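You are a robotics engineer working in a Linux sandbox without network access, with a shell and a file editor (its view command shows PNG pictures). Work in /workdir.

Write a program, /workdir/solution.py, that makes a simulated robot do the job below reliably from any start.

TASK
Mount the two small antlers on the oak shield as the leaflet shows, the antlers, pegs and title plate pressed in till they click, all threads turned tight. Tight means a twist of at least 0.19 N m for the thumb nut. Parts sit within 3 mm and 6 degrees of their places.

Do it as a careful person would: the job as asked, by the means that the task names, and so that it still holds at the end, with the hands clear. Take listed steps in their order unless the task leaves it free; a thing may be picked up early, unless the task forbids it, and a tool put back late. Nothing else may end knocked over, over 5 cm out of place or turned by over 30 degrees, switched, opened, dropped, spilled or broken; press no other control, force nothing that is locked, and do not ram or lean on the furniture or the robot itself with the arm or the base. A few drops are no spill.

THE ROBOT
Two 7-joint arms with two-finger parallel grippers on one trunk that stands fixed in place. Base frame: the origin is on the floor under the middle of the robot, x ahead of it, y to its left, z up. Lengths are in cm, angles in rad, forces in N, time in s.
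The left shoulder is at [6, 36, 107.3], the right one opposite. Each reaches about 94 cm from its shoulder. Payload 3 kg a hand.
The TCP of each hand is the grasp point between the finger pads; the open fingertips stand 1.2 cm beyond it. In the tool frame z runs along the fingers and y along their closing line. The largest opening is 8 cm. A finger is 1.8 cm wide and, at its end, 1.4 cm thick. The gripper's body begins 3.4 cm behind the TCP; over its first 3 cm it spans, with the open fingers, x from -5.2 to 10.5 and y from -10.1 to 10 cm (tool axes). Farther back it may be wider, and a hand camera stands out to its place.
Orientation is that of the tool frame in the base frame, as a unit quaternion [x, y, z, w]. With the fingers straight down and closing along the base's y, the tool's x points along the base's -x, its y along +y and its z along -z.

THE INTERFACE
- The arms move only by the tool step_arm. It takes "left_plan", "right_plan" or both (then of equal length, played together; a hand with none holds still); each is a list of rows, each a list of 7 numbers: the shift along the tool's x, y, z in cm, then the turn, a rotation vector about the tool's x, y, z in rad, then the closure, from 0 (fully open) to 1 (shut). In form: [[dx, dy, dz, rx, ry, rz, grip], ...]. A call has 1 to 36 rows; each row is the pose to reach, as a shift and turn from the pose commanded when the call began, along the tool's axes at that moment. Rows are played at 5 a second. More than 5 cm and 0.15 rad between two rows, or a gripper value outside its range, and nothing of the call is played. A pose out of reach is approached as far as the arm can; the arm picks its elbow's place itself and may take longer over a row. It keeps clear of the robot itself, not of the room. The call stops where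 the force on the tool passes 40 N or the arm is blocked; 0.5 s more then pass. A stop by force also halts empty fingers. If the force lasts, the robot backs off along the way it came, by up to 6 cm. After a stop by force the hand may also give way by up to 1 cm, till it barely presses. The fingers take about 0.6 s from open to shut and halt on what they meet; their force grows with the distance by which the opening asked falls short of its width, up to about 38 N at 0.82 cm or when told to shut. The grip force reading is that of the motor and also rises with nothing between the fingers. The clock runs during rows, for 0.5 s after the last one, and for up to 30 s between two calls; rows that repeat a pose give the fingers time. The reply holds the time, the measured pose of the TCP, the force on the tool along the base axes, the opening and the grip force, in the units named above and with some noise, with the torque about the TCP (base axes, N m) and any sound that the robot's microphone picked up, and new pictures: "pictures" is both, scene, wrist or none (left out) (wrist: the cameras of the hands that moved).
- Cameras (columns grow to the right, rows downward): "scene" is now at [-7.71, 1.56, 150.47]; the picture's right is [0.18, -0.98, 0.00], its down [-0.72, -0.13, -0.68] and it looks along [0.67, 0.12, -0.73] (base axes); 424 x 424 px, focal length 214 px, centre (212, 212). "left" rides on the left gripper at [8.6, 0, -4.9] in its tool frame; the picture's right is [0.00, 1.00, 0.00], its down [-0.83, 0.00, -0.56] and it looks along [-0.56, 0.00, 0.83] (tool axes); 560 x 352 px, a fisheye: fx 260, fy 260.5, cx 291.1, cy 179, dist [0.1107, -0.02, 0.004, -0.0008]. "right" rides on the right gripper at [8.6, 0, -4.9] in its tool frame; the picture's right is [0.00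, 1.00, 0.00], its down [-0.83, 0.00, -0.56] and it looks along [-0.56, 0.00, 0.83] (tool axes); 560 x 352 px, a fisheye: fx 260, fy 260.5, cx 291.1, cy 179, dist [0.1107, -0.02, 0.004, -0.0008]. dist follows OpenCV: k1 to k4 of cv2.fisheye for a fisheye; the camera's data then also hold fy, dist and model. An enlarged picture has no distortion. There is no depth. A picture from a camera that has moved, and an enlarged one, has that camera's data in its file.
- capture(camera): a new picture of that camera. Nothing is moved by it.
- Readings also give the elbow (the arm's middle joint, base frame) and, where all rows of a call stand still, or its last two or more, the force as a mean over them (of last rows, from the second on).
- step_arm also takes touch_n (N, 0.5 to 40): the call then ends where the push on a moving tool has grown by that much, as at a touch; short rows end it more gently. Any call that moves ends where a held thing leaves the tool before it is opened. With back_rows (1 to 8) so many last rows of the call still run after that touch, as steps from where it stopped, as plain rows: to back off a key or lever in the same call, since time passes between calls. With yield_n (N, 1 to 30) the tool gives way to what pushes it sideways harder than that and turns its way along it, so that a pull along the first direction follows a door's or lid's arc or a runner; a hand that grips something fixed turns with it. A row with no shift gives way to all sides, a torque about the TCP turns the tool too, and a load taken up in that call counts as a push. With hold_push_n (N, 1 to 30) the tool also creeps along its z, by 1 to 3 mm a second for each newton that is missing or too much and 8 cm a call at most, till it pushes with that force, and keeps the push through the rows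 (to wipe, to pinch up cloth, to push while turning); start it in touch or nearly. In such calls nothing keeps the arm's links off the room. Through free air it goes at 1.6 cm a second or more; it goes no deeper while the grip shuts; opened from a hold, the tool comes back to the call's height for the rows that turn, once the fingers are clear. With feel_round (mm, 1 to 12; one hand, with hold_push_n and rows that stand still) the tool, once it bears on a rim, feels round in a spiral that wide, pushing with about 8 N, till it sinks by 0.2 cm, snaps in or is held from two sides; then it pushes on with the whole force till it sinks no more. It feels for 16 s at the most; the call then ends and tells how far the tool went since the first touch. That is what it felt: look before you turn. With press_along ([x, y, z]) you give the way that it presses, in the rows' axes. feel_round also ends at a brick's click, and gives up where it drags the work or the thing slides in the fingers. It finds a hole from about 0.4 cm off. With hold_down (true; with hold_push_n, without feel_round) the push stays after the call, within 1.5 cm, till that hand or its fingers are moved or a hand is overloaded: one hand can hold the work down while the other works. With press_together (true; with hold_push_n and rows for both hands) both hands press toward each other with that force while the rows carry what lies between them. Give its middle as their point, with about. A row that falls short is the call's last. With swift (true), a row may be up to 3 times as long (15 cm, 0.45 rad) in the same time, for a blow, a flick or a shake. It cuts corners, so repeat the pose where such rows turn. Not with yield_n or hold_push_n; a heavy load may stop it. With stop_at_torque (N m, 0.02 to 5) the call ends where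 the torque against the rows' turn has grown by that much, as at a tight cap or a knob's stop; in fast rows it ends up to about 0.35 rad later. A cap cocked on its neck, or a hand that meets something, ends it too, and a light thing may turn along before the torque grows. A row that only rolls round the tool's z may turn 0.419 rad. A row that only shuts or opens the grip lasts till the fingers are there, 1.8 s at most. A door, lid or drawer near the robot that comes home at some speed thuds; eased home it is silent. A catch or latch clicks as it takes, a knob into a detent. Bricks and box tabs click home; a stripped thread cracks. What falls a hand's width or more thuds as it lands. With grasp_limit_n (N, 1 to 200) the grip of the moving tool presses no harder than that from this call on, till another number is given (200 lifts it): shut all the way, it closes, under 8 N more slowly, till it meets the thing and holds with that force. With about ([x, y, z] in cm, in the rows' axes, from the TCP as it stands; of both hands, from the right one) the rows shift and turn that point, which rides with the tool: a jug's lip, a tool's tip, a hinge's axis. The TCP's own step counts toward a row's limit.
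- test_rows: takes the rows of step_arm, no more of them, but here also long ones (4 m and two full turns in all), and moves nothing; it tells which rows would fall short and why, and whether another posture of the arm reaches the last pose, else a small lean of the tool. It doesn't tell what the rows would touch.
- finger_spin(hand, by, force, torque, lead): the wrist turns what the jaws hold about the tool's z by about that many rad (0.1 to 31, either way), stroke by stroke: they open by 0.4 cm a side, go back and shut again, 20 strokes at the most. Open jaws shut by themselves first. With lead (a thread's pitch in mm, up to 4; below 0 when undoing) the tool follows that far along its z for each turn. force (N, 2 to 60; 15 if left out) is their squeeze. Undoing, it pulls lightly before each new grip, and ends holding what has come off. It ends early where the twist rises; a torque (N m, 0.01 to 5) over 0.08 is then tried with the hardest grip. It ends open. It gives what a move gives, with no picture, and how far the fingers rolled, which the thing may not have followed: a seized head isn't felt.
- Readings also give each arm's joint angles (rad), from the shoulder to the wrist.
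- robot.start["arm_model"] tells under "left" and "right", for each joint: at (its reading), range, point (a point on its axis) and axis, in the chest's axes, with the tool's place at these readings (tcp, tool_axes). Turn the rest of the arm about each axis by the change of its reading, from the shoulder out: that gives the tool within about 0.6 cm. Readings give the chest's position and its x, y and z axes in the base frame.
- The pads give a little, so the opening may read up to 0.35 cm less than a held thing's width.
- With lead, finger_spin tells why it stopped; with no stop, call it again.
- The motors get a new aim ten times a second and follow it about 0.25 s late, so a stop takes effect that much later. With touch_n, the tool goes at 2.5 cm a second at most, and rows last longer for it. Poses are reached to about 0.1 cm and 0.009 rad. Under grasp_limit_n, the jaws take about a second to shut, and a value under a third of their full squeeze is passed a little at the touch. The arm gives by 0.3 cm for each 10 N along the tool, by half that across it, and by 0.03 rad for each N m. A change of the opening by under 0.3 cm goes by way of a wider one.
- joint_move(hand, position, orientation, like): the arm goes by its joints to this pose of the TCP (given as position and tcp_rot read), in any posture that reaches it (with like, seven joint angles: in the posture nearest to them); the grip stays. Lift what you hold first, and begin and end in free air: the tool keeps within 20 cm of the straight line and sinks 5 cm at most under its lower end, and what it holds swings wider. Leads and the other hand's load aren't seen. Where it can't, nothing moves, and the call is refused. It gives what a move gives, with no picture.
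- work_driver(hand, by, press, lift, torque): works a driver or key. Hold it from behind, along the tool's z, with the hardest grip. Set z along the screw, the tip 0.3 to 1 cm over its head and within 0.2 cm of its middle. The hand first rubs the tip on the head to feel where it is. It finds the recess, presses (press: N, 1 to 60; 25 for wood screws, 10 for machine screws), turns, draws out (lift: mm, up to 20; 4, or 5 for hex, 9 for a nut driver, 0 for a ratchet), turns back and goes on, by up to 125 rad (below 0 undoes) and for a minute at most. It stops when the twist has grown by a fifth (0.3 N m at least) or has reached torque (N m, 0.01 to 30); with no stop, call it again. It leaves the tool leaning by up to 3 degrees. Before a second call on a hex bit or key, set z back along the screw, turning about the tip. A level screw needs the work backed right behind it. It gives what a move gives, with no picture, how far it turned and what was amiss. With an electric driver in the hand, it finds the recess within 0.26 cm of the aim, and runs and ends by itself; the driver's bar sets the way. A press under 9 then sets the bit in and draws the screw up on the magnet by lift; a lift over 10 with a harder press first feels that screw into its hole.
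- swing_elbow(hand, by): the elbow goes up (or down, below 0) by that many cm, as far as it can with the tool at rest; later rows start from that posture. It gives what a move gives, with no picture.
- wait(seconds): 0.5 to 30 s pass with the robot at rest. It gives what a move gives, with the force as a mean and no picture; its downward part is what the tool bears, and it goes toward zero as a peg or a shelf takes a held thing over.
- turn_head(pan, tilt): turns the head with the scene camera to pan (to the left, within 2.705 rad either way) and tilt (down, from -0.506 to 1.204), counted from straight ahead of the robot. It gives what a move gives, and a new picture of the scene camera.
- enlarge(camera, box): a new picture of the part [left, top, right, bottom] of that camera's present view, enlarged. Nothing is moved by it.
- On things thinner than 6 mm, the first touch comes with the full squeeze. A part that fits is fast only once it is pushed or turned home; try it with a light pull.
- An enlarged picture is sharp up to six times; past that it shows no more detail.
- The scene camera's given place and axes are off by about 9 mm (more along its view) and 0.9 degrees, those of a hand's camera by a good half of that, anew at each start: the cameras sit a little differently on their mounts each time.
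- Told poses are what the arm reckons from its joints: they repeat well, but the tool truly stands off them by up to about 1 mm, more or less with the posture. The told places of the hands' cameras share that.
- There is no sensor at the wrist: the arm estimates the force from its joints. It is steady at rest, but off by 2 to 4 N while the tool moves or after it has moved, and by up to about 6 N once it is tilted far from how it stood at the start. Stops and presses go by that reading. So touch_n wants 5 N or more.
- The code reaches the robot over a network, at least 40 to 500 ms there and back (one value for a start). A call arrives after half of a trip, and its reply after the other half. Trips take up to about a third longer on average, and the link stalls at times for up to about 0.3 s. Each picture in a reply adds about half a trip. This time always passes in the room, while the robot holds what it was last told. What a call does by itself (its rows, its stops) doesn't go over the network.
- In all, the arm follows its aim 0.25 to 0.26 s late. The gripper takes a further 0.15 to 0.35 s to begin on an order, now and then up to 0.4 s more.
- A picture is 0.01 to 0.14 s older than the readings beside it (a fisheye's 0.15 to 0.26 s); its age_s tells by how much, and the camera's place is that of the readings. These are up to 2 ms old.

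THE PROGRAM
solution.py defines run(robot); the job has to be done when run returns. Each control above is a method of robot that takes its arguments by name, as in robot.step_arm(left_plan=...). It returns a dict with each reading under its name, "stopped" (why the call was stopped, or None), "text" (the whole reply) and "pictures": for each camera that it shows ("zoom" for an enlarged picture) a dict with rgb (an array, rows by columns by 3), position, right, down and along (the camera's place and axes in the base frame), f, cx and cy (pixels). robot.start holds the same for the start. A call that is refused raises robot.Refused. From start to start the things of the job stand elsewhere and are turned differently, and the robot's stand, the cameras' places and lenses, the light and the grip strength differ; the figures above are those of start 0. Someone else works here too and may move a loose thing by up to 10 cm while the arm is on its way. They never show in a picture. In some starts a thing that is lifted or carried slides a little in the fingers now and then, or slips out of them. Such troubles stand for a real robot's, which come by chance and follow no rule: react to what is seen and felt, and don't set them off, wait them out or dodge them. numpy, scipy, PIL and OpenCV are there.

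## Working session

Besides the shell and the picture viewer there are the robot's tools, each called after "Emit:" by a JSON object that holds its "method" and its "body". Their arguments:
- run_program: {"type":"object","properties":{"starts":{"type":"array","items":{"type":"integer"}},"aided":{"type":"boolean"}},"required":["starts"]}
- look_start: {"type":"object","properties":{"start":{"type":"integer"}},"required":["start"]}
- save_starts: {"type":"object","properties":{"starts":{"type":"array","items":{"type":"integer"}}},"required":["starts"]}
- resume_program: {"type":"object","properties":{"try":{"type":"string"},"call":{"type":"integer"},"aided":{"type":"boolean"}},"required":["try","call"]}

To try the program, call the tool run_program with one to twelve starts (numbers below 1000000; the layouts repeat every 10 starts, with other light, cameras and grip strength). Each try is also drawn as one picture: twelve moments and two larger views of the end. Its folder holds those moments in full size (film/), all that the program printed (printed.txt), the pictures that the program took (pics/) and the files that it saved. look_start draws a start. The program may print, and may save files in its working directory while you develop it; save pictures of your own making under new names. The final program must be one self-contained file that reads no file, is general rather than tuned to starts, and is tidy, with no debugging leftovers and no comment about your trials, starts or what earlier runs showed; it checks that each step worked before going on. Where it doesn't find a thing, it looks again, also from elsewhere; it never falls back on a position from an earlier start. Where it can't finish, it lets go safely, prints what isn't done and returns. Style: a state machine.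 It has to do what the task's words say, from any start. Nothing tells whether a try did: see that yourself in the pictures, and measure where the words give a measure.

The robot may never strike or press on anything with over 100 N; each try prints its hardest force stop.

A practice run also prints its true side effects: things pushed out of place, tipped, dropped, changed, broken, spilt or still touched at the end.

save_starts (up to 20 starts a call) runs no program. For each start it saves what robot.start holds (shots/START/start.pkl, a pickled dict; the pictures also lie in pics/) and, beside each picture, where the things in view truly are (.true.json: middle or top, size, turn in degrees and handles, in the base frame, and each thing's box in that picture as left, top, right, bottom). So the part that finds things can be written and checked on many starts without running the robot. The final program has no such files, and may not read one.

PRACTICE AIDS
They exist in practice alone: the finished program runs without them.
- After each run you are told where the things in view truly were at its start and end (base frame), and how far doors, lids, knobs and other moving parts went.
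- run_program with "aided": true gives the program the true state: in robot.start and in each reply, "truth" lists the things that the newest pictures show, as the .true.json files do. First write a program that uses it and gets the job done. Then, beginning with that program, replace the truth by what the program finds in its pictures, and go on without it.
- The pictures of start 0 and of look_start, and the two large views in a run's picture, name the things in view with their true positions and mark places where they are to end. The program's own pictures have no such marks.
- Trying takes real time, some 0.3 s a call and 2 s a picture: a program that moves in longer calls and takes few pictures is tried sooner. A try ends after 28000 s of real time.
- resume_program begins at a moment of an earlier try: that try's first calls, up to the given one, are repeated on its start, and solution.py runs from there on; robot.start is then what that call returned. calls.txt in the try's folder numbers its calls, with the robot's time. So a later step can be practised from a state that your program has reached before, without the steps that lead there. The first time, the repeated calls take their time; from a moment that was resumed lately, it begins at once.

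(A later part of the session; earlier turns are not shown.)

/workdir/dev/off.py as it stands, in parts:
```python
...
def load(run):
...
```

Emit:
{"method": "run_program", "body": {"starts": [85,86,87,88,89]}}

```text
start 85: the program ran to its end; ended at 1210 s after 445 calls; force stops 3, the hardest at 40 N; side effects: none; picture: runs/054_start85/film.png
truly, at the start (base frame, cm): oak shield middle [74.5, 17.2, 77.5], turned -90.0 degrees; backing pad middle [61.1, 41.2, 75.8], turned -89.0 degrees; walnut block middle [79.3, 44.6, 75.7], turned -92.0 degrees; leather cover middle [70.1, 41.3, 75.8], turned -89.0 degrees; thick washer middle [61.5, -1.2, 76.5], turned -176.0 degrees; thick washer middle [61.9, -7.0, 76.5], turned -176.0 degrees; brass collar middle [62.4, -13.7, 76.6], turned -176.0 degrees; brass collar middle [62.9, -20.5, 76.6], turned -176.0 degrees; thumb nut middle [55.2, -23.7, 74.8], turned 144.0 degrees; thumb nut middle [74.8, -10.2, 74.8], turned 87.0 degrees; forked antler middle [91.3, 43.3, 74.9], turned -172.0 degrees; three-point antler middle [87.3, -15.3, 74.8], turned -8.0 degrees; title plate middle [64.3, -27.1, 74.8], turned 175.0 degrees; hanging peg middle [57.2, 22.2, 76.9], turned -20.0 degrees; hanging peg middle [78.1, 0.3, 76.9], turned 86.0 degrees; hanging peg middle [82.5, -0.9, 76.9], turned -85.0 degrees
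truly, at the end (base frame, cm): oak shield middle [74.0, 19.0, 77.5], turned -92.0 degrees; backing pad middle [79.5, 18.7, 76.2], turned -92.0 degrees; walnut block middle [79.4, 18.8, 78.2], turned -92.0 degrees; leather cover middle [79.4, 18.8, 79.1], turned 89.0 degrees; thick washer middle [79.6, 25.0, 79.5], turned -163.0 degrees; thick washer middle [79.3, 12.7, 79.5], turned -163.0 degrees; brass collar middle [79.5, 20.9, 79.6], turned -146.0 degrees; brass collar middle [79.4, 16.5, 79.6], turned -160.0 degrees; thumb nut middle [79.6, 25.0, 80.5], turned 151.0 degrees; thumb nut middle [79.3, 12.6, 80.5], turned 93.0 degrees; forked antler middle [85.7, 24.3, 83.3], turned -90.0 degrees; three-point antler middle [85.5, 13.0, 83.3], turned -92.0 degrees; title plate middle [73.2, 19.0, 75.7], turned -92.0 degrees; hanging peg middle [69.7, 25.2, 77.6], turned -20.0 degrees; hanging peg middle [69.3, 12.8, 77.6], turned 72.0 degrees; hanging peg middle [65.9, 19.2, 77.6], turned -40.0 degrees
all parts are mounted

start 86: the program ran to its end; ended at 1187 s after 425 calls; force stops 0; side effects: none; picture: runs/054_start86/film.png
truly, at the start (base frame, cm): oak shield middle [73.2, 21.3, 77.5], turned -90.0 degrees; backing pad middle [59.6, 48.5, 75.8], turned -90.0 degrees; walnut block middle [77.0, 51.2, 75.7], turned -93.0 degrees; leather cover middle [68.6, 48.6, 75.8], turned -90.0 degrees; thick washer middle [63.1, 2.5, 76.5], turned 180.0 degrees; thick washer middle [63.1, -3.3, 76.5], turned 180.0 degrees; brass collar middle [63.1, -10.0, 76.6], turned 180.0 degrees; brass collar middle [63.1, -16.8, 76.6], turned 180.0 degrees; thumb nut middle [90.8, 25.2, 74.8], turned 147.0 degrees; thumb nut middle [76.3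, 2.6, 74.8], turned -160.0 degrees; forked antler middle [91.3, 48.3, 74.9], turned -172.0 degrees; three-point antler middle [87.3, -10.3, 74.8], turned -8.0 degrees; title plate middle [68.9, -15.3, 75.6], turned -90.0 degrees; hanging peg middle [56.8, -12.9, 76.9], turned -85.0 degrees; hanging peg middle [57.6, -20.9, 76.9], turned 7.0 degrees; hanging peg middle [76.3, -13.4, 76.9], turned -139.0 degrees
truly, at the end (base frame, cm): oak shield middle [73.0, 21.2, 77.5], turned -89.0 degrees; backing pad middle [78.5, 21.3, 76.2], turned -89.0 degrees; walnut block middle [78.4, 21.2, 78.2], turned -89.0 degrees; leather cover middle [78.5, 21.2, 79.1], turned -89.0 degrees; thick washer middle [78.4, 27.4, 79.5], turned -158.0 degrees; thick washer middle [78.6, 15.1, 79.5], turned -171.0 degrees; brass collar middle [78.4, 23.6, 79.6], turned -120.0 degrees; brass collar middle [78.5, 19.0, 79.6], turned -75.0 degrees; thumb nut middle [78.6, 15.0, 80.5], turned -168.0 degrees; thumb nut middle [78.4, 27.4, 80.5], turned -172.0 degrees; forked antler middle [84.6, 26.9, 83.3], turned -89.0 degrees; three-point antler middle [84.7, 15.7, 83.3], turned -90.0 degrees; title plate middle [72.2, 21.2, 75.7], turned -89.0 degrees; hanging peg middle [68.5, 27.3, 77.6], turned -54.0 degrees; hanging peg middle [68.7, 14.9, 77.6], turned 37.0 degrees; hanging peg middle [65.0, 21.1, 77.6], turned -154.0 degrees
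all parts are mounted

start 87: the program ran to its end; ended at 1265 s after 430 calls; force stops 0; side effects: none; picture: runs/054_start87/film.png
truly, at the start (base frame, cm): oak shield middle [69.8, 19.1, 77.5], turned -87.0 degrees; backing pad middle [59.7, 44.1, 75.8], turned -87.0 degrees; walnut block middle [77.5, 42.3, 75.7], turned -92.0 degrees; leather cover middle [68.7, 44.6, 75.8], turned -87.0 degrees; thick washer middle [63.1, -2.5, 76.5], turned 180.0 degrees; thick washer middle [63.1, -8.3, 76.5], turned 180.0 degrees; brass collar middle [63.1, -15.0, 76.6], turned 180.0 degrees; brass collar middle [63.1, -21.8, 76.6], turned 180.0 degrees; thumb nut middle [87.8, 9.6, 74.8], turned -72.0 degrees; thumb nut middle [78.0, 1.1, 74.8], turned -161.0 degrees; forked antler middle [91.3, 43.3, 74.9], turned -172.0 degrees; three-point antler middle [87.3, -15.3, 74.8], turned -8.0 degrees; title plate middle [75.8, -24.1, 74.8], turned 103.0 degrees; hanging peg middle [57.5, -23.2, 76.9], turned 19.0 degrees; hanging peg middle [86.2, -1.8, 76.9], turned -68.0 degrees; hanging peg middle [62.9, -26.6, 76.9], turned 103.0 degrees
truly, at the end (base frame, cm): oak shield middle [69.2, 18.5, 77.5], turned -84.0 degrees; backing pad middle [74.6, 19.1, 76.2], turned -84.0 degrees; walnut block middle [74.7, 19.0, 78.2], turned -84.0 degrees; leather cover middle [74.7, 19.0, 79.1], turned -84.0 degrees; thick washer middle [73.9, 25.2, 79.5], turned 162.0 degrees; thick washer middle [75.2, 12.9, 79.5], turned -148.0 degrees; brass collar middle [74.4, 21.3, 79.6], turned -147.0 degrees; brass collar middle [74.9, 16.8, 79.6], turned -118.0 degrees; thumb nut middle [75.3, 12.9, 80.5], turned -169.0 degrees; thumb nut middle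 [74.0, 25.2, 80.5], turned 158.0 degrees; forked antler middle [80.2, 25.2, 83.3], turned -83.0 degrees; three-point antler middle [81.4, 14.0, 83.3], turned -85.0 degrees; title plate middle [68.4, 18.4, 75.7], turned -84.0 degrees; hanging peg middle [64.0, 24.1, 77.7], turned 40.0 degrees; hanging peg middle [61.3, 17.7, 77.6], turned -23.0 degrees; hanging peg middle [65.4, 11.9, 77.6], turned 134.0 degrees
all parts are mounted

start 88: the program ran to its end; ended at 2449 s after 819 calls; force stops 1, the hardest at 40 N; side effects: mount three on the floor; picture: runs/054_start88/film.png
truly, at the start (base frame, cm): oak shield middle [77.3, 18.0, 77.5], turned -94.0 degrees; backing pad middle [58.4, 46.9, 75.8], turned -91.0 degrees; walnut block middle [77.0, 42.3, 75.7], turned -86.0 degrees; leather cover middle [67.4, 46.7, 75.8], turned -91.0 degrees; thick washer middle [63.1, -2.5, 76.5], turned -180.0 degrees; thick washer middle [63.1, -8.3, 76.5], turned -180.0 degrees; brass collar middle [63.1, -15.0, 76.6], turned -180.0 degrees; brass collar middle [63.1, -21.8, 76.6], turned -180.0 degrees; thumb nut middle [57.3, -9.1, 74.8], turned 109.0 degrees; thumb nut middle [74.8, -25.0, 74.8], turned -145.0 degrees; forked antler middle [91.3, 43.3, 74.9], turned -172.0 degrees; three-point antler middle [87.3, -15.3, 74.8], turned -8.0 degrees; title plate middle [75.0, -7.3, 74.8], turned 98.0 degrees; hanging peg middle [58.3, 3.8, 76.9], turned 95.0 degrees; hanging peg middle [56.7, -25.3, 76.9], turned -63.0 degrees; hanging peg middle [85.3, 0.3, 76.9], turned -96.0 degrees
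truly, at the end (base frame, cm): oak shield middle [75.3, 18.1, 77.5], turned -101.0 degrees; backing pad middle [80.7, 17.0, 76.2], turned -101.0 degrees; walnut block middle [80.8, 17.0, 78.2], turned -100.0 degrees; leather cover middle [80.7, 17.0, 79.1], turned 80.0 degrees; thick washer middle [81.8, 23.1, 79.5], turned -175.0 degrees; thick washer middle [79.6, 11.0, 79.5], turned 54.0 degrees; brass collar middle [81.1, 19.3, 79.6], turned -144.0 degrees; brass collar middle [80.3, 14.8, 79.6], turned -164.0 degrees; thumb nut middle [81.8, 23.2, 80.5], turned 23.0 degrees; thumb nut middle [79.6, 11.0, 80.5], turned -166.0 degrees; forked antler middle [87.8, 21.4, 83.3], turned -99.0 degrees; three-point antler middle [83.5, -14.5, 3.3], turned 71.0 degrees; title plate middle [74.5, 18.3, 75.7], turned -101.0 degrees; hanging peg middle [67.5, 19.5, 77.7], turned -19.0 degrees; hanging peg middle [72.0, 25.0, 77.6], turned -33.0 degrees; hanging peg middle [69.7, 12.9, 77.6], turned -126.0 degrees
insert: as it is held, the washer does not go to its place
go_on: as it is held, the washer gets no nearer to its place
insert: stopped in row 8 (right hand): the held thing left the tool; the commanded pose is now the measured one
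insert: stopped in row 14 (right hand): the held thing left the tool; the commanded pose is now the measured one
insert: stopped in row 8 (left hand): the held thing left the tool; the commanded pose is now the measured one
set_down: stopped in row 9 (right hand): the held thing left the tool; the commanded pose is now the measured one
the three-point antler is nowhere to be seen
not mounted: three-point antler

start 89: the program ran to its end; ended at 1209 s after 439 calls; force stops 0; side effects: none; picture: runs/054_start89/film.png
truly, at the start (base frame, cm): oak shield middle [79.9, 21.0, 77.5], turned 85.0 degrees; backing pad middle [60.3, 51.9, 75.8], turned -86.0 degrees; walnut block middle [77.9, 48.6, 75.7], turned -95.0 degrees; leather cover middle [69.3, 52.6, 75.8], turned -86.0 degrees; thick washer middle [63.1, 2.5, 76.5], turned 180.0 degrees; thick washer middle [63.1, -3.3, 76.5], turned 180.0 degrees; brass collar middle [63.1, -10.0, 76.6], turned 180.0 degrees; brass collar middle [63.1, -16.8, 76.6], turned 180.0 degrees; thumb nut middle [61.3, 20.6, 74.8], turned -47.0 degrees; thumb nut middle [74.9, -20.7, 74.8], turned 110.0 degrees; forked antler middle [91.3, 48.3, 74.9], turned -172.0 degrees; three-point antler middle [87.3, -10.3, 74.8], turned -8.0 degrees; title plate middle [56.5, -2.3, 74.8], turned 58.0 degrees; hanging peg middle [75.7, -12.7, 76.9], turned -30.0 degrees; hanging peg middle [56.3, 26.4, 76.9], turned -69.0 degrees; hanging peg middle [57.8, 13.3, 76.9], turned -48.0 degrees
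truly, at the end (base frame, cm): oak shield middle [79.6, 21.0, 77.5], turned 85.0 degrees; backing pad middle [74.1, 21.5, 76.2], turned -95.0 degrees; walnut block middle [74.1, 21.4, 78.2], turned 86.0 degrees; leather cover middle [74.1, 21.5, 79.1], turned -95.0 degrees; thick washer middle [73.5, 15.3, 79.5], turned -171.0 degrees; thick washer middle [74.6, 27.7, 79.5], turned -171.0 degrees; brass collar middle [73.8, 19.3, 79.6], turned -166.0 degrees; brass collar middle [74.2, 23.8, 79.6], turned -150.0 degrees; thumb nut middle [73.6, 15.3, 80.5], turned -153.0 degrees; thumb nut middle [74.6, 27.6, 80.5], turned 92.0 degrees; forked antler middle [67.5, 16.3, 83.3], turned 87.0 degrees; three-point antler middle [68.3, 27.5, 83.3], turned 85.0 degrees; title plate middle [80.4, 20.9, 75.7], turned 85.0 degrees; hanging peg middle [87.6, 20.3, 77.6], turned 0.0 degrees; hanging peg middle [84.6, 26.8, 77.6], turned -69.0 degrees; hanging peg middle [83.6, 14.4, 77.6], turned -18.0 degrees
all parts are mounted
```

View /workdir/runs/054_start88/film.png

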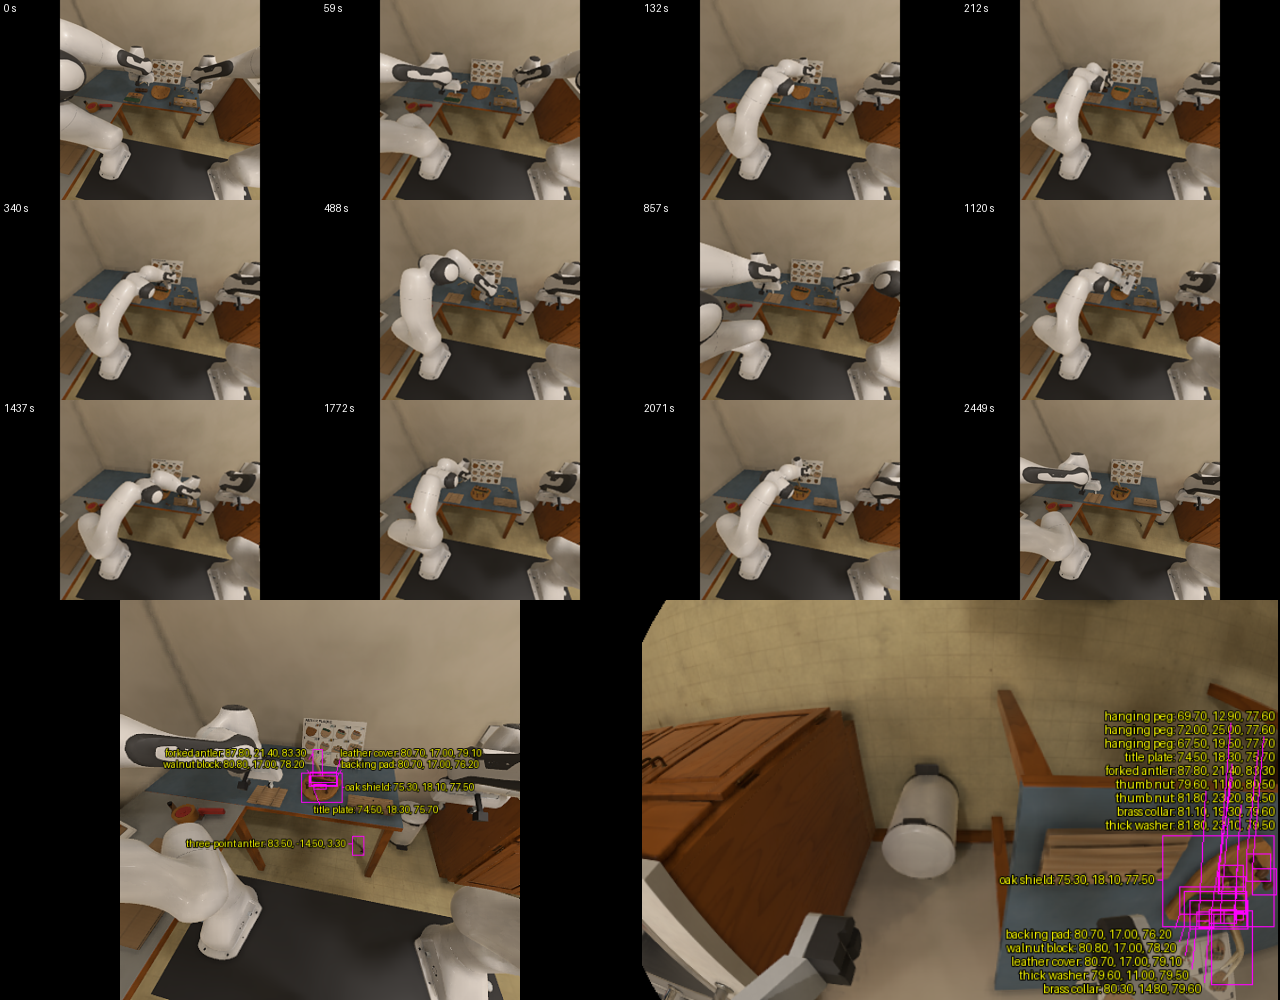

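```bash
cd /workdir; cp solution.py final_v2.py; awk '{print}' runs/054_start88/calls.txt | sed -n '480,819p' | awk '{printf "%s %s %s | ", $1,$2,$4; if(NR%8==0) print ""}' | cut -c1-260; ls runs/054_start88/pics | wc -l; ls runs/054_start88/film
```

```text
480 1517.9 step_arm | 481 1518.2 capture | 482 1522.0 step_arm | 483 1522.5 capture | 484 1525.3 step_arm | 485 1525.6 capture | 486 1528.0 step_arm | 487 1533.8 step_arm | 
488 1536.3 step_arm | 489 1536.6 capture | 490 1538.2 step_arm | 491 1539.6 step_arm | 492 1541.9 step_arm | 493 1542.3 capture | 494 1545.2 step_arm | 495 1547.7 step_arm | 
496 1550.2 step_arm | 497 1552.7 step_arm | 498 1555.2 step_arm | 499 1557.6 step_arm | 500 1558.9 step_arm | 501 1560.9 step_arm | 502 1563.0 step_arm | 503 1563.4 capture | 
504 1565.9 step_arm | 505 1567.8 step_arm | 506 1572.0 step_arm | 507 1573.6 step_arm | 508 1575.5 step_arm | 509 1575.9 capture | 510 1581.8 step_arm | 511 1582.2 capture | 
512 1585.7 step_arm | 513 1586.2 capture | 514 1588.8 step_arm | 515 1589.2 capture | 516 1591.3 step_arm | 517 1597.6 step_arm | 518 1598.0 capture | 519 1599.8 step_arm | 
520 1601.1 step_arm | 521 1603.5 step_arm | 522 1604.1 capture | 523 1606.9 step_arm | 524 1609.4 step_arm | 525 1611.6 step_arm | 526 1613.4 step_arm | 527 1615.5 step_arm | 
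528 1617.6 step_arm | 529 1618.0 capture | 530 1622.7 step_arm | 531 1623.1 capture | 532 1626.7 step_arm | 533 1627.2 capture | 534 1630.0 step_arm | 535 1630.5 capture | 
536 1632.2 step_arm | 537 1636.5 step_arm | 538 1636.9 capture | 539 1638.7 step_arm | 540 1640.1 step_arm | 541 1642.5 step_arm | 542 1643.0 capture | 543 1646.1 step_arm | 
544 1648.7 step_arm | 545 1650.7 step_arm | 546 1652.3 step_arm | 547 1654.6 step_arm | 548 1656.7 step_arm | 549 1657.1 capture | 550 1663.3 step_arm | 551 1663.6 capture | 
552 1667.1 step_arm | 553 1667.5 capture | 554 1670.4 step_arm | 555 1670.8 capture | 556 1672.8 step_arm | 557 1679.0 step_arm | 558 1679.5 capture | 559 1681.1 step_arm | 
560 1682.3 step_arm | 561 1685.2 step_arm | 562 1686.8 step_arm | 563 1688.5 step_arm | 564 1690.2 step_arm | 565 1691.9 step_arm | 566 1693.8 step_arm | 567 1696.0 step_arm | 
568 1696.4 capture | 569 1702.4 step_arm | 570 1705.5 step_arm | 571 1705.9 capture | 572 1709.4 step_arm | 573 1709.9 capture | 574 1712.6 step_arm | 575 1714.0 step_arm | 
576 1714.3 capture | 577 1716.3 step_arm | 578 1723.2 step_arm | 579 1723.6 capture | 580 1727.6 step_arm | 581 1727.9 capture | 582 1729.8 step_arm | 583 1731.1 step_arm | 
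584 1733.2 step_arm | 585 1733.7 capture | 586 1736.5 step_arm | 587 1739.1 step_arm | 588 1741.6 step_arm | 589 1744.2 step_arm | 590 1746.0 step_arm | 591 1747.9 step_arm | 
592 1750.1 step_arm | 593 1750.5 capture | 594 1754.3 swing_elbow | 595 1757.3 step_arm | 596 1757.7 capture | 597 1761.5 step_arm | 598 1761.9 capture | 599 1764.6 step_arm | 
600 1765.9 step_arm | 601 1767.3 step_arm | 602 1767.7 capture | 603 1769.6 step_arm | 604 1772.1 step_arm | 605 1774.0 step_arm | 606 1775.7 step_arm | 607 1777.7 step_arm | 
608 1779.8 step_arm | 609 1784.2 step_arm | 610 1784.6 capture | 611 1789.4 step_arm | 612 1789.9 capture | 613 1794.4 step_arm | 614 1794.9 capture | 615 1825.3 step_arm | 
616 1827.7 step_arm | 617 1828.1 capture | 618 1832.9 step_arm | 619 1833.3 capture | 620 1838.5 step_arm | 621 1841.4 step_arm | 622 1841.8 capture | 623 1858.2 step_arm | 
624 1858.6 capture | 625 1862.2 step_arm | 626 1862.6 capture | 627 1865.3 step_arm | 628 1865.8 capture | 629 1867.7 step_arm | 630 1870.5 step_arm | 631 1870.9 capture | 
632 1875.4 test_rows | 633 1875.9 test_rows | 634 1881.1 step_arm | 635 1881.5 capture | 636 1888.4 step_arm | 637 1893.8 step_arm | 638 1896.2 step_arm | 639 1898.1 step_arm | 
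640 1899.8 step_arm | 641 1901.5 step_arm | 642 1903.4 step_arm | 643 1906.4 step_arm | 644 1906.8 capture | 645 1909.5 swing_elbow | 646 1913.5 step_arm | 647 1915.1 swing_elbow | 
648 1918.7 step_arm | 649 1919.1 capture | 650 1920.7 step_arm | 651 1922.0 step_arm | 652 1925.5 step_arm | 653 1927.3 step_arm | 654 1929.0 step_arm | 655 1930.9 step_arm | 
656 1933.0 step_arm | 657 1933.3 capture | 658 1938.4 step_arm | 659 1941.6 step_arm | 660 1942.0 capture | 661 1945.7 step_arm | 662 1946.2 capture | 663 1949.2 step_arm | 
664 1950.4 step_arm | 665 1950.8 capture | 666 1952.7 step_arm | 667 1957.6 step_arm | 668 1958.0 capture | 669 1959.8 step_arm | 670 1961.1 step_arm | 671 1961.5 capture | 
672 1966.7 step_arm | 673 1968.1 step_arm | 674 1970.3 step_arm | 675 1970.7 capture | 676 1976.4 step_arm | 677 1978.9 step_arm | 678 1981.1 step_arm | 679 1982.8 step_arm | 
680 1984.7 step_arm | 681 1986.8 step_arm | 682 1987.2 capture | 683 1992.3 step_arm | 684 1995.9 step_arm | 685 1996.2 capture | 686 1999.9 step_arm | 687 2000.4 capture | 
688 2003.2 step_arm | 689 2004.6 step_arm | 690 2005.0 capture | 691 2006.6 step_arm | 692 2008.3 step_arm | 693 2011.0 step_arm | 694 2012.8 step_arm | 695 2014.3 step_arm | 
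696 2016.5 step_arm | 697 2018.6 step_arm | 698 2021.9 step_arm | 699 2025.6 step_arm | 700 2026.0 capture | 701 2031.0 step_arm | 702 2031.3 capture | 703 2035.9 step_arm | 
704 2036.3 capture | 705 2064.0 swing_elbow | 706 2068.4 step_arm | 707 2070.8 step_arm | 708 2071.3 capture | 709 2076.5 step_arm | 710 2077.0 capture | 711 2082.1 step_arm | 
712 2085.4 step_arm | 713 2085.8 capture | 714 2095.7 step_arm | 715 2096.1 capture | 716 2100.9 step_arm | 717 2101.3 capture | 718 2106.3 step_arm | 719 2109.9 step_arm | 
720 2110.3 capture | 721 2117.3 swing_elbow | 722 2121.3 step_arm | 723 2121.8 capture | 724 2124.3 step_arm | 725 2124.8 capture | 726 2127.4 step_arm | 727 2127.7 capture | 
728 2132.8 step_arm | 729 2135.1 step_arm | 730 2135.4 capture | 731 2138.1 step_arm | 732 2138.4 capture | 733 2141.0 step_arm | 734 2141.4 capture | 735 2146.4 step_arm | 
736 2148.8 step_arm | 737 2151.9 step_arm | 738 2152.4 capture | 739 2154.9 step_arm | 740 2155.3 capture | 741 2160.3 step_arm | 742 2162.9 step_arm | 743 2163.3 capture | 
744 2165.8 step_arm | 745 2166.2 capture | 746 2201.1 step_arm | 747 2203.4 step_arm | 748 2207.2 step_arm | 749 2207.6 capture | 750 2212.5 step_arm | 751 2212.8 capture | 
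752 2218.0 step_arm | 753 2221.5 step_arm | 754 2221.8 capture | 755 2231.5 step_arm | 756 2231.8 capture | 757 2236.7 step_arm | 758 2237.1 capture | 759 2242.1 step_arm | 
760 2245.6 step_arm | 761 2246.1 capture | 762 2255.1 step_arm | 763 2255.4 capture | 764 2260.2 step_arm | 765 2260.7 capture | 766 2265.8 step_arm | 767 2269.3 step_arm | 
768 2269.7 capture | 769 2276.6 step_arm | 770 2277.1 capture | 771 2280.2 step_arm | 772 2280.6 capture | 773 2282.9 step_arm | 774 2283.3 capture | 775 2288.7 step_arm | 
776 2291.2 step_arm | 777 2291.7 capture | 778 2294.2 step_arm | 779 2294.7 capture | 780 2297.2 step_arm | 781 2297.6 capture | 782 2302.8 step_arm | 783 2306.7 step_arm | 
784 2307.1 capture | 785 2309.7 step_arm | 786 2310.1 capture | 787 2315.5 step_arm | 788 2317.5 step_arm | 789 2317.9 capture | 790 2322.7 step_arm | 791 2327.6 step_arm | 
792 2329.9 step_arm | 793 2330.3 capture | 794 2362.2 swing_elbow | 795 2367.1 step_arm | 796 2370.8 step_arm | 797 2374.5 step_arm | 798 2374.9 capture | 799 2379.8 step_arm | 
800 2380.2 capture | 801 2382.6 swing_elbow | 802 2387.3 step_arm | 803 2390.8 step_arm | 804 2391.2 capture | 805 2400.6 step_arm | 806 2400.9 capture | 807 2405.7 step_arm | 
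808 2406.2 capture | 809 2411.3 step_arm | 810 2415.0 step_arm | 811 2415.3 capture | 812 2424.0 step_arm | 813 2424.5 capture | 814 2429.3 step_arm | 815 2429.7 capture | 
816 2434.8 step_arm | 817 2438.3 step_arm | 818 2438.7 capture | 819 2448.3 step_arm | 
516
00_0s.png
01_59s.png
02_132s.png
03_212s.png
04_340s.png
05_488s.png
06_857s.png
07_1120s.png
08_1437s.png
09_1772s.png
10_2071s.png
11_2449s.png
```

```bash
cd /workdir; ls runs/054_start88/pics | grep png | tail -110 | tr '\n' ' '; cat dev/lg.py | head -40; cat runs/054_start88/printed.txt
```

```text
513_left.png 518_left.png 525_left.png 530_left.png 533_left.png 535_left.png 537_left.png 539_left.png 543_left.png 547_left.png 557_left.png 563_left.png 565_left.png 567_left.png 569_left.png 573_left.png 577_left.png 584_left.png 586_left.png 588_left.png 590_left.png 593_left.png 597_left.png 604_left.png 606_left.png 608_left.png 610_left.png 613_left.png 624_left.png 627_left.png 629_left.png 632_left.png 635_left.png 637_left.png 641_left.png 649_left.png 652_left.png 654_left.png 658_left.png 667_left.png 669_left.png 671_left.png 674_left.png 676_left.png 679_left.png 681_left.png 683_left.png 685_left.png 689_left.png 693_left.png 702_right.png 707_right.png 715_right.png 718_left.png 720_left.png 723_left.png 726_left.png 729_left.png 734_left.png 741_left.png 744_right.png 746_right.png 749_right.png 759_left.png 761_left.png 763_left.png 768_left.png 770_left.png 773_left.png 775_left.png 777_left.png 780_left.png 783_left.png 785_left.png 787_left.png 790_left.png 792_left.png 794_left.png 798_right.png 800_right.png 803_right.png 805_right.png 810_left.png 812_left.png 815_left.png 817_left.png 819_left.png 822_left.png 824_left.png 826_left.png 829_left.png 831_left.png 833_left.png 835_left.png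 838_left.png 840_left.png 842_left.png 845_right.png 847_right.png 851_right.png 855_right.png 860_left.png 862_left.png 866_left.png 868_left.png 870_left.png 873_left.png 875_left.png 877_left.png 880_left.png """load a debug log"""
from off import *
def getlog(run):
    log=pickle.load(open(f'/workdir/runs/{run}/log.pkl','rb')); S=pickle.load(open(f'/workdir/runs/{run}/snap.pkl','rb')); cams={'left':Camera(),'right':Camera()}
    if S:
        for h,c in zip(cams,S[min(S)]['cams']): cams[h].fix,cams[h].table,cams[h].rise=(*c,0.0)[:3]
    def view(e):
        p=dict(e['pic']); p['rgb']=cv2.imdecode(p['rgb'],1); v=View(p,cams[e['hand']],e['width'],[(SHAPES[k],T) for k,T in e.get('load',[])]); v.e=e; return v
    return log,S,cams,view
if __name__=='__main__':
    log,S,cams,view=getlog(sys.argv[1]); rs=[(int(x),int(y)) for x,y in zip(sys.argv[2].split(','),sys.argv[3].split(','))]; cols=int(sys.argv[4]) if len(sys.argv)>4 else 3; z=float(sys.argv[5]) if len(sys.argv)>5 else 1
    ims=[]
    for e in log:
        if any(a<=e['n']<=b for a,b in rs):
            v=view(e); v.load=(); last={}
            for f in e['fits']:
                if f[0] not in last or f[3]>last[f[0]][3] : last[f[0]]=f
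            im=draw(v,[(SHAPES[k],f[2]) for k,f in last.items()],zoom=z)
            cv2.putText(im,f"{e['n']} {e['tag']}",(4,16),0,.55,(255,255,0),1); ims.append(im)
    while len(ims)%cols: ims.append(0*ims[0])
    cv2.imwrite('/workdir/pics/a.png',np.vstack([np.hstack(ims[i:i+cols]) for i in range(0,len(ims),cols)])[...,::-1])
insert: as it is held, the washer does not go to its place
go_on: as it is held, the washer gets no nearer to its place
insert: stopped in row 8 (right hand): the held thing left the tool; the commanded pose is now the measured one
insert: stopped in row 14 (right hand): the held thing left the tool; the commanded pose is now the measured one
insert: stopped in row 8 (left hand): the held thing left the tool; the commanded pose is now the measured one
set_down: stopped in row 9 (right hand): the held thing left the tool; the commanded pose is now the measured one
the three-point antler is nowhere to be seen
not mounted: three-point antler
```

```bash
cd /workdir; sed -n 20,482p dev/s7_job.py
```

```text
class Job:
    """The state machine. Each state is a method that gives the next state, or None at the end."""

    def __init__(self, robot):
        self.robot, self.bench = robot, Bench(robot)
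        self.steps = [(kind, seat) for kind, part in PARTS.items() for seat in part.seats]
        self.tries = 0
        self.surveyed = False
        self.thing = self.plan = None
        self.arm = self.bench.arms[0]
        self.taken = None           # the tool's pose in the held thing's frame, as it was grasped or last slid
        self.seen = False           # whether the last picture showed how the held thing sits
        self.failed = None          # the state in which something went wrong since the last grasp
        self.retried = False        # whether the held thing has had a second try

    def run(self):
        state = self.survey
        while state:
            try:
                state = state()
            except (*SETBACKS, self.robot.Refused) as trouble:
                print(f'{state.__name__}: {trouble}')
                self.failed, self.tries = state, self.tries + 1
                state = None if state == self.finish else self.recover if self.tries < TRIES else self.finish

    @property
    def part(self):
        return PARTS[self.steps[0][0]]

    @property
    def seat(self):
        return self.bench.shield.pose @ self.steps[0][1]

    def height(self):
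        return (self.thing.pose - self.seat)[2, 3]

    def astray(self, thing, seat):
        """How far the thing's lower end is from standing straight over the seat."""
        return thing.shape.apart(thing.pose, shifted(seat, (thing.pose - seat)[2, 3] * UP), 0.7)

    def seated(self, thing):
        """Whether the thing is on or in its seat, if perhaps not all the way."""
        return self.astray(thing, self.seat) < 0.6 and (thing.pose - self.seat)[2, 3] < self.part.entry - 0.2

    # deciding

    def survey(self):
        self.bench.survey(0.5 * self.tries)
        self.surveyed, self.tries = True, 0
        return self.choose

    def find_missing(self):
        """Looks for all that is missing, and tells whether the next step can be taken."""
        bench = self.bench
        for thing in [bench.shield] + bench.loose():
            if not thing.known and thing is not self.arm.load and not bench.search(thing):
                print(f'the {thing.kind} is nowhere to be seen')
                if thing is bench.shield or thing.kind == self.steps[0][0]:
                    return False
        return True

    def choose(self):
        bench = self.bench
        if not self.steps or self.tries >= TRIES or not self.find_missing():
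            return self.finish
        kind = self.steps[0][0]
        screwing = any(kind == 'nut' for kind, _ in self.steps)
        if overreach(bench.arms[0], bench.shield.pose).max() > (0.6 if screwing else 3.0):
            return self.draw
        things = [thing for thing in bench.loose() if thing.kind == kind]
        for thing in things:
            if self.seated(thing) and (self.failed != self.check or self.part.ending == 'screw' or self.arm.clicked):
                self.thing = thing
                return self.check
        for thing in things:
            bench.study(thing)
        plans = [(self.route(thing), thing) for thing in things]
        if any(plan for plan, _ in plans):
            self.plan, self.thing = min((pair for pair in plans if pair[0]), key=lambda pair: pair[0].cost)
            return self.pick
        self.tries += 1
        for thing in things:
            others = [other for other in bench.loose() if other.known and other is not thing]
            for other in sorted(others, key=lambda other: norm(other.middle - thing.middle) - other.shape.radius)[:2]:
                if self.route(thing, other) and self.plan_aside(other, [(other.shape, other.pose)]):
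                    return self.pick
        self.thing = things[self.tries % len(things)]
        return self.drag

    def route(self, thing, *absent, held=None):
        """A plan for the next step of the thing toward its seat, as if the things absent were not there."""
        bench = self.bench
        return plan_part(bench.arms, bench.room(thing, *absent), bench.table, thing.kind, thing.pose, self.seat, held)

    def plan_aside(self, thing, barred):
        """Plans to move a thing to a free spot outside the (shape, pose) pairs barred; tells whether it can be."""
        bench = self.bench
        picks = first_holds(bench.arms, bench.room(thing), thing.kind, thing.pose, False)
        room = Room(bench.covers() + barred, bench.table[1, 0])
        self.thing, self.plan = thing, plan_down(picks, room, bench.table, thing.kind, thing.pose)
        return self.plan is not None

    def draw(self):
        """Draws the shield nearer by a stud, so that an upright hand reaches the nuts."""
        bench, shield = self.bench, self.bench.shield
        arm = self.arm = bench.arms[0]
        self.tries += 1
        stud, shift, way = plan_draw(arm, shield.pose, bench.room(shield, *bench.mounted(), *bench.loose()),
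                                     bench.room(shield, *bench.mounted()))
        swept = [(shield.shape, T) for T in way[::-2]]
        track = Room(swept, np.inf)
        for thing in bench.loose():
            if thing.known and track.lift(level(apply(thing.pose, thing.shape.body)[:, :2], TABLE), 1.0) > 0.1:
                if self.plan_aside(thing, swept):
                    return self.pick
        nuts = [part for part in bench.mounted() if part.kind == 'nut' and norm(part.seat[:2, 3] - stud[:2]) < 1]
        places = [(stud, line, 2.4 if nuts else 0.6, (0.0, 0.4, 0.8), 0.0) for line in level(circle(1, n=24)[:12], 0)]
        ends = [Options(arm, bench.room(shield, *nuts), [T], pinches(shield.shape, places), 2.0)
                for T in (shield.pose, shifted(shield.pose, shift))]
        ends[0].costs += ends[1].costs
        cost, _, k = ends[0].best()
        if not np.isfinite(cost):
            raise Trouble('the shield is out of reach')
        self.thing, grasps = shield, ends[0].grasps
        if self.reach_for(grasps.poses[k], grasps.widths[k] + 2.0):
            arm.jaws(0.0, 30)
            arm.go(shifted(arm.pose, shift), pace=0.4, touch_n=15)
            bench.put(shield, way[-1])
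            self.let_go(arm)
            shield.known = bench.locate(shield, arm.look())
        return self.choose

    def drag(self):
        """Draws a part that no hand can take into the open, with the fingertips pressed lightly onto it."""
        bench, thing = self.bench, self.thing
        arm, hand, shift = plan_drag(bench.arms, bench.room(thing), bench.table, thing.kind, thing.pose)
        self.arm = arm
        arm.jaws(0.0)
        bench.travel(arm, shifted(hand, 1.0 * UP))
        arm.go(shifted(hand, -0.8 * UP), pace=0.15, touch_n=5)
        way = [shifted(arm.pose, t * shift) for t in np.linspace(0, 1, 2 + int(4 * norm(shift)))]
        arm.bear(4.0, [arm.pose] * 3 + way)
        arm.go(shifted(arm.pose, 5.0 * UP))
        thing.pose, thing.known = shifted(thing.pose, shift), False
        return self.choose

    # fetching

    def reach_for(self, grasp, opening):
        """Brings the open fingers round the thing, looking on the way; tells whether it lay where it was thought to."""
        bench, arm, thing, planned = self.bench, self.arm, self.thing, self.thing.pose
        arm.aim_jaws(opening)
        bench.travel(arm, backed(planned @ grasp, 9.0))
        for back in (3.5, 0.0, None):
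            view, others = arm.look(), [other for other in bench.loose() if other.known]
            thing.known = bench.locate(thing, view) if back else bench.locate(thing, view, 0.45, 0.05)
            if thing.known and back and not self.tries:
                bench.recheck(view, thing.middle, thing)
            turned = thing.known and thing.read(view)
            if turned or gap(planned @ grasp, thing.pose @ grasp)[0] > 0.6 or not all(
                    other.known for other in (thing, *others)):
                arm.go(backed(planned @ grasp, 9.0))
                bench.shunned += [planned @ grasp] * (self.tries > 1)
                self.tries += 1
                return False
            if back is not None or gap(arm.pose, thing.pose @ grasp)[0] > 0.12:
                self.creep(arm, backed(thing.pose @ grasp, back or 0.0), 0.3 if back else 0.08)
        return True

    def creep(self, arm, goal, within):
        """Moves the hand a short way through free air, and stops at a touch."""
        for _ in range(3):
            arm.go(goal, pace=0.5, touch_n=8)
            if gap(arm.pose, goal)[0] < within:
                return
        if gap(arm.pose, goal)[0] > 0.3:
            raise Trouble('the hand is held up')

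    def pick(self):
        thing, plan = self.thing, self.plan
        arm = self.arm = plan.arm
        options = Options(arm, self.bench.room(thing), holdable(thing.shape, thing.pose),
                          Grasps([plan.grasp], [plan.width], [0]))
        thing.pose = options.poses[options.best()[1]]
        if not self.reach_for(plan.grasp, plan.width + SPARE):
            return self.choose
        self.close_on(arm, thing.pose, plan)
        self.failed, self.retried = None, False
        if thing.kind == self.steps[0][0] and self.seated(thing):
            self.lift_off()
        return self.onward()

    def close_on(self, arm, T, plan):
        """Shuts the arm's fingers on the thing, which stands at T, and goes over to that plan."""
        thing = self.thing
        arm.jaws(0.0, PARTS[thing.kind].squeeze)
        if not -0.55 < arm.width - plan.width < 0.35:
            raise Trouble(f'the fingers did not close on the {thing.kind} as they should')
        off = (inv(arm.pose) @ T @ plan.grasp)[1, 3]
        arm.hold(thing, shifted(T, -off * arm.pose[:3, 1]))
        self.arm, self.plan, self.taken, self.seen, arm.clicked = arm, plan, arm.grasp, True, False

    @property
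    def hold(self):
        return self.arm, Grasps([self.arm.grasp], [self.plan.width], [0])

    def onward(self):
        """The state in which the plan goes on, once the thing is in the hand."""
        return self.hand_over if self.plan.then else self.insert if self.plan.spot is None else self.set_down

    def carry(self, goal):
        """Brings the held thing to the pose goal, and gives a picture by which its place in the hand is known."""
        self.bench.travel(self.arm, goal @ self.arm.grasp)
        return self.eye_load()

    def eye_load(self):
        """Measures how the thing sits between the fingers, where it may have slid; gives the picture."""
        def tried(freedom, x=0.0, z=0.0, turn=0.0, step=0.12):
            return self.bench.match(thing, moved(taken, pivot, [x, 0, z, 0, turn, 0]), [view], *freedom, step, pivot)

        arm, thing, view = self.arm, self.thing, self.arm.look()
        if not arm.load or arm.width < self.plan.width - 0.8:
            arm.load = None
            raise Trouble(f'the {thing.kind} has left the hand')
        view.load, pivot, taken = (), backed(arm.pose, -0.55), arm.pose @ inv(self.taken)
        bent = 'antler' in thing.kind
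        hold, slip, swung = (BENT_HOLD, BENT_SLIP, BENT_SWING) if bent else (FLAT_HOLD, FLAT_SLIP, FLAT_SLIP)
        best = tried(hold, step=0.1)
        if best.match < (0.88 if bent else 0.7):
            fits = [(0.15, tried(slip))]
            fits += [(0.03 + 0.1 * norm([x, z, 3 * turn]), tried(hold, x, z, turn, 0.1))
                     for x, z, turn in SLIDES if bent]
            if max(one.match for _, one in fits) < (0.8 if bent else 0.7):
                swings = [tried(swung, 0.0, z, turn) for z, turn in SWINGS if bent or not z]
                fits += [(0.15, one) for one in swings if one.seen > 0.3]
            doubt, slid = max(fits, key=lambda entry: entry[1].match - entry[0])
            if slid.match - doubt > best.match:
                best, self.taken = slid, inv(slid.pose) @ arm.pose
        self.seen = best.match > (0.55 if bent else 0.45)
        if self.seen:
            thing.pose = best.pose
            if thing.read(view) or not bent or best.match > 0.9 and best.seen > 0.5:
                self.taken = inv(thing.pose) @ arm.pose
            arm.hold(thing, thing.pose)
        view.load = [(thing.shape, inv(arm.grasp))]
        return view

    def let_go(self, arm, back=9.0):
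        """Opens the fingers a little, so that the thing settles, then as far as there is room; and backs off."""
        room, width = self.bench.room(self.thing), np.array([min(arm.width, 8.0)])
        free = [spare for spare in (SPARE, 1.4) if room.hand_lifts(arm, arm.pose[None], width, spare, (0.2,)) <= 0]
        arm.load = None
        for spare in (0.5, max(free, default=0.8)):
            arm.jaws(width.item() + spare)
        arm.go(backed(arm.pose, 2.0), pace=0.5)
        arm.go(backed(arm.pose, back - 2.0), pace=1.5)

    def meet(self, taker, onward):
        """Holds the thing out where the taker gets at it by one of the grasps onward; gives the taker's plan."""
        bench, (giver, hold), barred = self.bench, self.hold, []
        shape, first = self.thing.shape, (giver.grasp, self.plan.width)
        for _, _, second in islice(pairings(shape, hold, onward), 12):
            for cost, T in meetings(bench.airspace(), bench.table, shape, (giver, *first), (taker, *second), 250):
                hands = {giver: T @ first[0], taker: T @ second[0]}
                if not np.isfinite(cost) or any(gap(hands[arm], hand)[1] < 0.35 for arm, hand in barred):
                    continue
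                if not giver.reaches(hands[giver]):
                    barred.append((giver, hands[giver]))
                elif not taker.reaches(backed(hands[taker], 14.0), hands[taker]):
                    barred.append((taker, hands[taker]))
                else:
                    bench.cruise(giver, hands[giver])
                    return Plan(cost, taker, *second, T)
        raise Trouble(f'the hands cannot meet to pass the {self.thing.kind}')

    def hand_over(self):
        """Holds the thing out to the other hand, which takes it and goes on."""
        bench, giver, thing, (taker, onward) = self.bench, self.arm, self.thing, self.plan.then
        self.tries += 1
        self.carry(shifted(thing.pose, bench.lifts(giver, bench.airspace(), giver.pose[None]).clip(0) * UP))
        for _ in range(3):
            giver.limber_up()
            then = self.meet(taker, onward)
            self.eye_load()
            T = min(thing.shape.alike(thing.pose), key=lambda T: gap(T, then.spot)[1])
            if self.seen and hands_clear((inv(T) @ giver.pose, self.plan.width), (then.grasp, then.width), 0.15):
                break
        else:
            raise Trouble(f'the other hand cannot get at the {thing.kind}')
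        taker.aim_jaws(then.width + SPARE)
        bench.cruise(taker, backed(T @ then.grasp, 14.0))
        try:
            for back, within in ((3.0, 0.3), (0.0, 0.08)):
                self.creep(taker, backed(T @ then.grasp, back), within)
            self.close_on(taker, T, then)
        except Trouble:
            self.let_go(taker, 14.0)
            raise
        self.let_go(giver, 14.0)
        return self.go_on

    def go_on(self):
        """Plans anew for a thing that is in the hand."""
        thing = self.thing
        self.eye_load()
        plan = self.seen and thing.kind == self.steps[0][0] and self.route(thing, held=self.hold)
        if not plan:
            raise Trouble(f'as it is held, the {thing.kind} gets no nearer to its place')
        if thing.kind in READERS and thing.legible < 1.5 and plan.spot is None:
            plan = plan_relay([self.hold], self.bench.room(), self.bench.table, thing.kind, thing.pose, UP) or plan
        self.plan = plan
        return self.onward()

    def set_down(self):
        """Lays the held thing on a free spot of the table, for a new grasp."""
        arm, thing, spot = self.arm, self.thing, self.plan.spot
        view = self.carry(shifted(spot, (2.5 if self.seen else 2.5 + thing.shape.radius) * UP))
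        self.bench.recheck(view, thing.middle, thing)
        if gap(thing.pose, spot)[1] > 2.5:
            spot = spot @ flat(0, 0, 0, np.pi)
        hand = spot @ arm.grasp
        if self.seen:
            arm.settle(shifted(hand, 1.0 * UP))
        for _ in range(3):
            touched = arm.go(shifted(hand, -0.3 * UP), pace=0.12, touch_n=5)['stopped']
            if not touched or arm.pose[2, 3] < hand[2, 3] - 0.1:
                break
        thing.pose = spot
        self.let_go(arm)
        thing.known = self.bench.locate(thing, arm.look())
        self.tries += 1
        return self.choose

    # mounting

    def seating(self, loyalty):
        """The held part's pose in its seat that suits the hand, and how high over it the fingers must stop."""
        thing, seat = self.thing, self.seat
        if not thing.shape.turns:
            seat = frame(seat[:3, 3], swing(thing.pose[:3, 2], UP) @ thing.pose[:3, :3])
        arm, hold = self.hold
        options = Options(arm, self.bench.room(), seatings(thing.kind, seat), hold, 0.7, self.part.drop + 0.25)
        options.costs += [[loyalty * gap(T, thing.pose)[1]] for T in options.poses]
        cost, i, _ = options.best()
        if not np.isfinite(cost):
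            raise Trouble(f'as it is held, the {thing.kind} does not go to its place')
        return options.poses[i], min(options.lifts[i, 0], self.part.drop)

    def see_shield(self, view):
        """Measures the shield anew, and tells whether the view showed it; if not, it is looked for."""
        if self.bench.locate(self.bench.shield, view):
            return True
        if not self.bench.search(self.bench.shield):
            raise Trouble('the shield is nowhere to be seen')
        return False

    def line_up(self, view, yaw):
        """Brings the held part just over its seat, turned by yaw; gives that seat and the height at which to let go."""
        arm, thing = self.arm, self.thing
        for _ in range(6):
            if not self.seen:
                raise Trouble(f'the {thing.kind} is not in the hand as it was')
            seat, lift = self.seating(2.0 * self.see_shield(view))
            over = seat @ flat(0, 0, self.part.entry + 0.45, yaw)
            shift, turn = gap(thing.pose, over)
            if shift > 2.0 or turn > 0.25:
                view = self.carry(shifted(over, 0.5 * UP))
                continue
            near = self.astray(thing, seat) < 0.4
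            arm.settle(over @ arm.grasp)
            if near:
                return seat, lift
            view = self.eye_load()
        raise Trouble(f'the {thing.kind} cannot be brought over its place')

    def lower(self, lift):
        """Lowers the part to lift over its seat, feeling for the way if it bears on the rim."""
        arm, felt = self.arm, False
        for _ in range(3):
            if arm.clicked or not arm.load or self.height() < lift + 0.12:
                return
            if arm.go(shifted(arm.pose, (lift - self.height()) * UP), pace=0.25, touch_n=6)['stopped'] and arm.load:
                if self.height() > self.part.entry - 0.35 and not felt:
                    felt = True
                    if 'antler' in self.thing.kind:
                        self.edge_in()
                    else:
                        self.feel_in(lift)
                elif self.part.ending == 'click':
                    return

    def feel_in(self, lift):
        """Feels round for the way in, in a spiral."""
        arm = self.arm
        arm.bear(8.0, [arm.pose] * 3, feel_round=3.0)
        if self.part.ending == 'rest' and self.height() < lift + 0.12:
            arm.go(shifted(arm.pose, 0.1 * UP))

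    def edge_in(self):
        """Dips a corner of the tenon into the socket, draws it to the socket's corner, and rights it there.

        In a spiral the antler would turn between the fingers and give way.
        """
        def hand(along, tilt, up):
            return shifted(tip @ frame(R=rot(*(tilt * np.cross(out, UP)))) @ inv(tip) @ start, along * out + up * UP)

        arm, thing, start = self.arm, self.thing, self.arm.pose
        tip = frame(apply(thing.pose, -TENON[1] * UP))
        out = unit(thing.pose[:3, :3] @ (np.sign(thing.shape.middle) * [1, 1, 0]))
        arm.go(hand(0.0, 0.0, 0.4), hand(0.4, DIP, 0.4))
        arm.go(hand(0.4, DIP, -0.4), pace=0.12, touch_n=5)
        up = (arm.pose - hand(0.4, DIP, 0.0))[2, 3]
        arm.bear(5.0, [hand(along, DIP, up) for along in np.linspace(0.4, -0.25, 10)]
                 + [hand(-0.25 * t, DIP * t, up) for t in np.linspace(1, 0, 9)])

    def insert(self):
        arm, part, thing = self.arm, self.part, self.thing
        view = self.carry(shifted(self.seating(0.0)[0], (part.entry + 1.0) * UP))
        for yaw in (0.0, 0.0, 0.015, -0.015, 0.0):
            seat, lift = self.line_up(view, yaw)
            for stage in [part.entry - 0.9, lift] if part.entry > 3 else [lift]:
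                self.lower(stage)
                if arm.clicked:
                    return self.release
                self.bench.locate(self.bench.shield, self.eye_load())
                limit = part.entry - 0.35 if part.ending == 'click' else stage + 0.35
                if (self.height() > limit or self.astray(thing, frame(self.seat[:3, 3], seat[:3, :3])) > 0.6
                        or stage > lift and tilt_of(thing.pose) > 0.05):
                    break
            else:
                return self.push_home if part.ending == 'click' else self.release
            view = self.lift_off()
        raise Trouble(f'the {thing.kind} does not go into its place')

    def lift_off(self):
        """Takes the held part off its seat, and gives a picture. One on the studs is levelled first, or it jams."""
        arm, thing, start, long = self.arm, self.thing, self.arm.pose, self.part.entry > 2
        if long and self.seen and 0.03 < tilt_of(thing.pose) < 0.5:
            arm.go(lying(thing.pose, thing.pose[2, 3] + STUDS[1][0] * abs(thing.pose[2, 0])) @ arm.grasp, pace=0.15)
        arm.go(shifted(arm.pose, max(self.part.entry + 1.0 - self.height(), 0.7) * UP), pace=1.0)
        view = self.eye_load()
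        if long and not self.bench.locate(self.bench.shield, view):
            arm.go(start, pace=0.25, touch_n=6)
            self.let_go(arm)
            self.bench.shield.known = False
            raise Trouble(f'the shield has come along with the {thing.kind}')
        return view

    def push_home(self):
        """Pushes harder and harder, with a slight rocking, till the part clicks."""
        arm = self.arm
        for force, sway in ((10, 0.0), (16, 0.0), (16, 0.15), (24, 0.15), (30, 0.0)):
            if arm.load and not arm.clicked:
                arm.bear(force, [shifted(arm.pose, step) for step in level(circle(sway, n=6), 0)] + [arm.pose] * 2)
        if arm.load and not arm.clicked and not self.part.top:
            raise Trouble(f'the {self.thing.kind} does not click')
        return self.release

    def release(self):
        self.let_go(self.arm)
        return self.check
```

```bash
cd /workdir; cat > dev/sheet.py <<'E'
import sys,glob,cv2,numpy as np,json
run=sys.argv[1]; a,b=int(sys.argv[2]),int(sys.argv[3]); cols=int(sys.argv[4]); z=float(sys.argv[5])
ims=[]
for f in sorted(glob.glob(f'/workdir/runs/{run}/pics/*.png')):
    n=f.split('/')[-1]; k=int(n.split('_')[0])
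    if a<=k<=b and 'scene' not in n:
        im=cv2.resize(cv2.imread(f),None,fx=z,fy=z,interpolation=cv2.INTER_AREA)
        j=json.load(open(f[:-4]+'.json')); p=j.get('position',[0,0,0])
        cv2.putText(im,f"{n[:-4]} {p[0]:.0f},{p[1]:.0f},{p[2]:.0f}",(4,14),0,.45,(0,255,255),1); ims.append(im)
while len(ims)%cols: ims.append(0*ims[0])
cv2.imwrite('/workdir/pics/a.png',np.vstack([np.hstack(ims[i:i+cols]) for i in range(0,len(ims),cols)]))
E
python3 dev/sheet.py 054_start88 652 746 5 0.62; cat runs/054_start88/pics/702_right.json | head -c 600
```

```text
{"position": [62.14, -0.83, 97.2], "right": [0.7347, 0.4871, 0.4721], "down": [0.5319, -0.8456, 0.0447], "along": [0.421, 0.2182, -0.8804], "f": 260.0, "cx": 291.1, "cy": 179.0, "fy": 260.5, "dist": [0.1107, -0.02, 0.004, -0.0008], "model": "fisheye", "age_s": 0.191}
```

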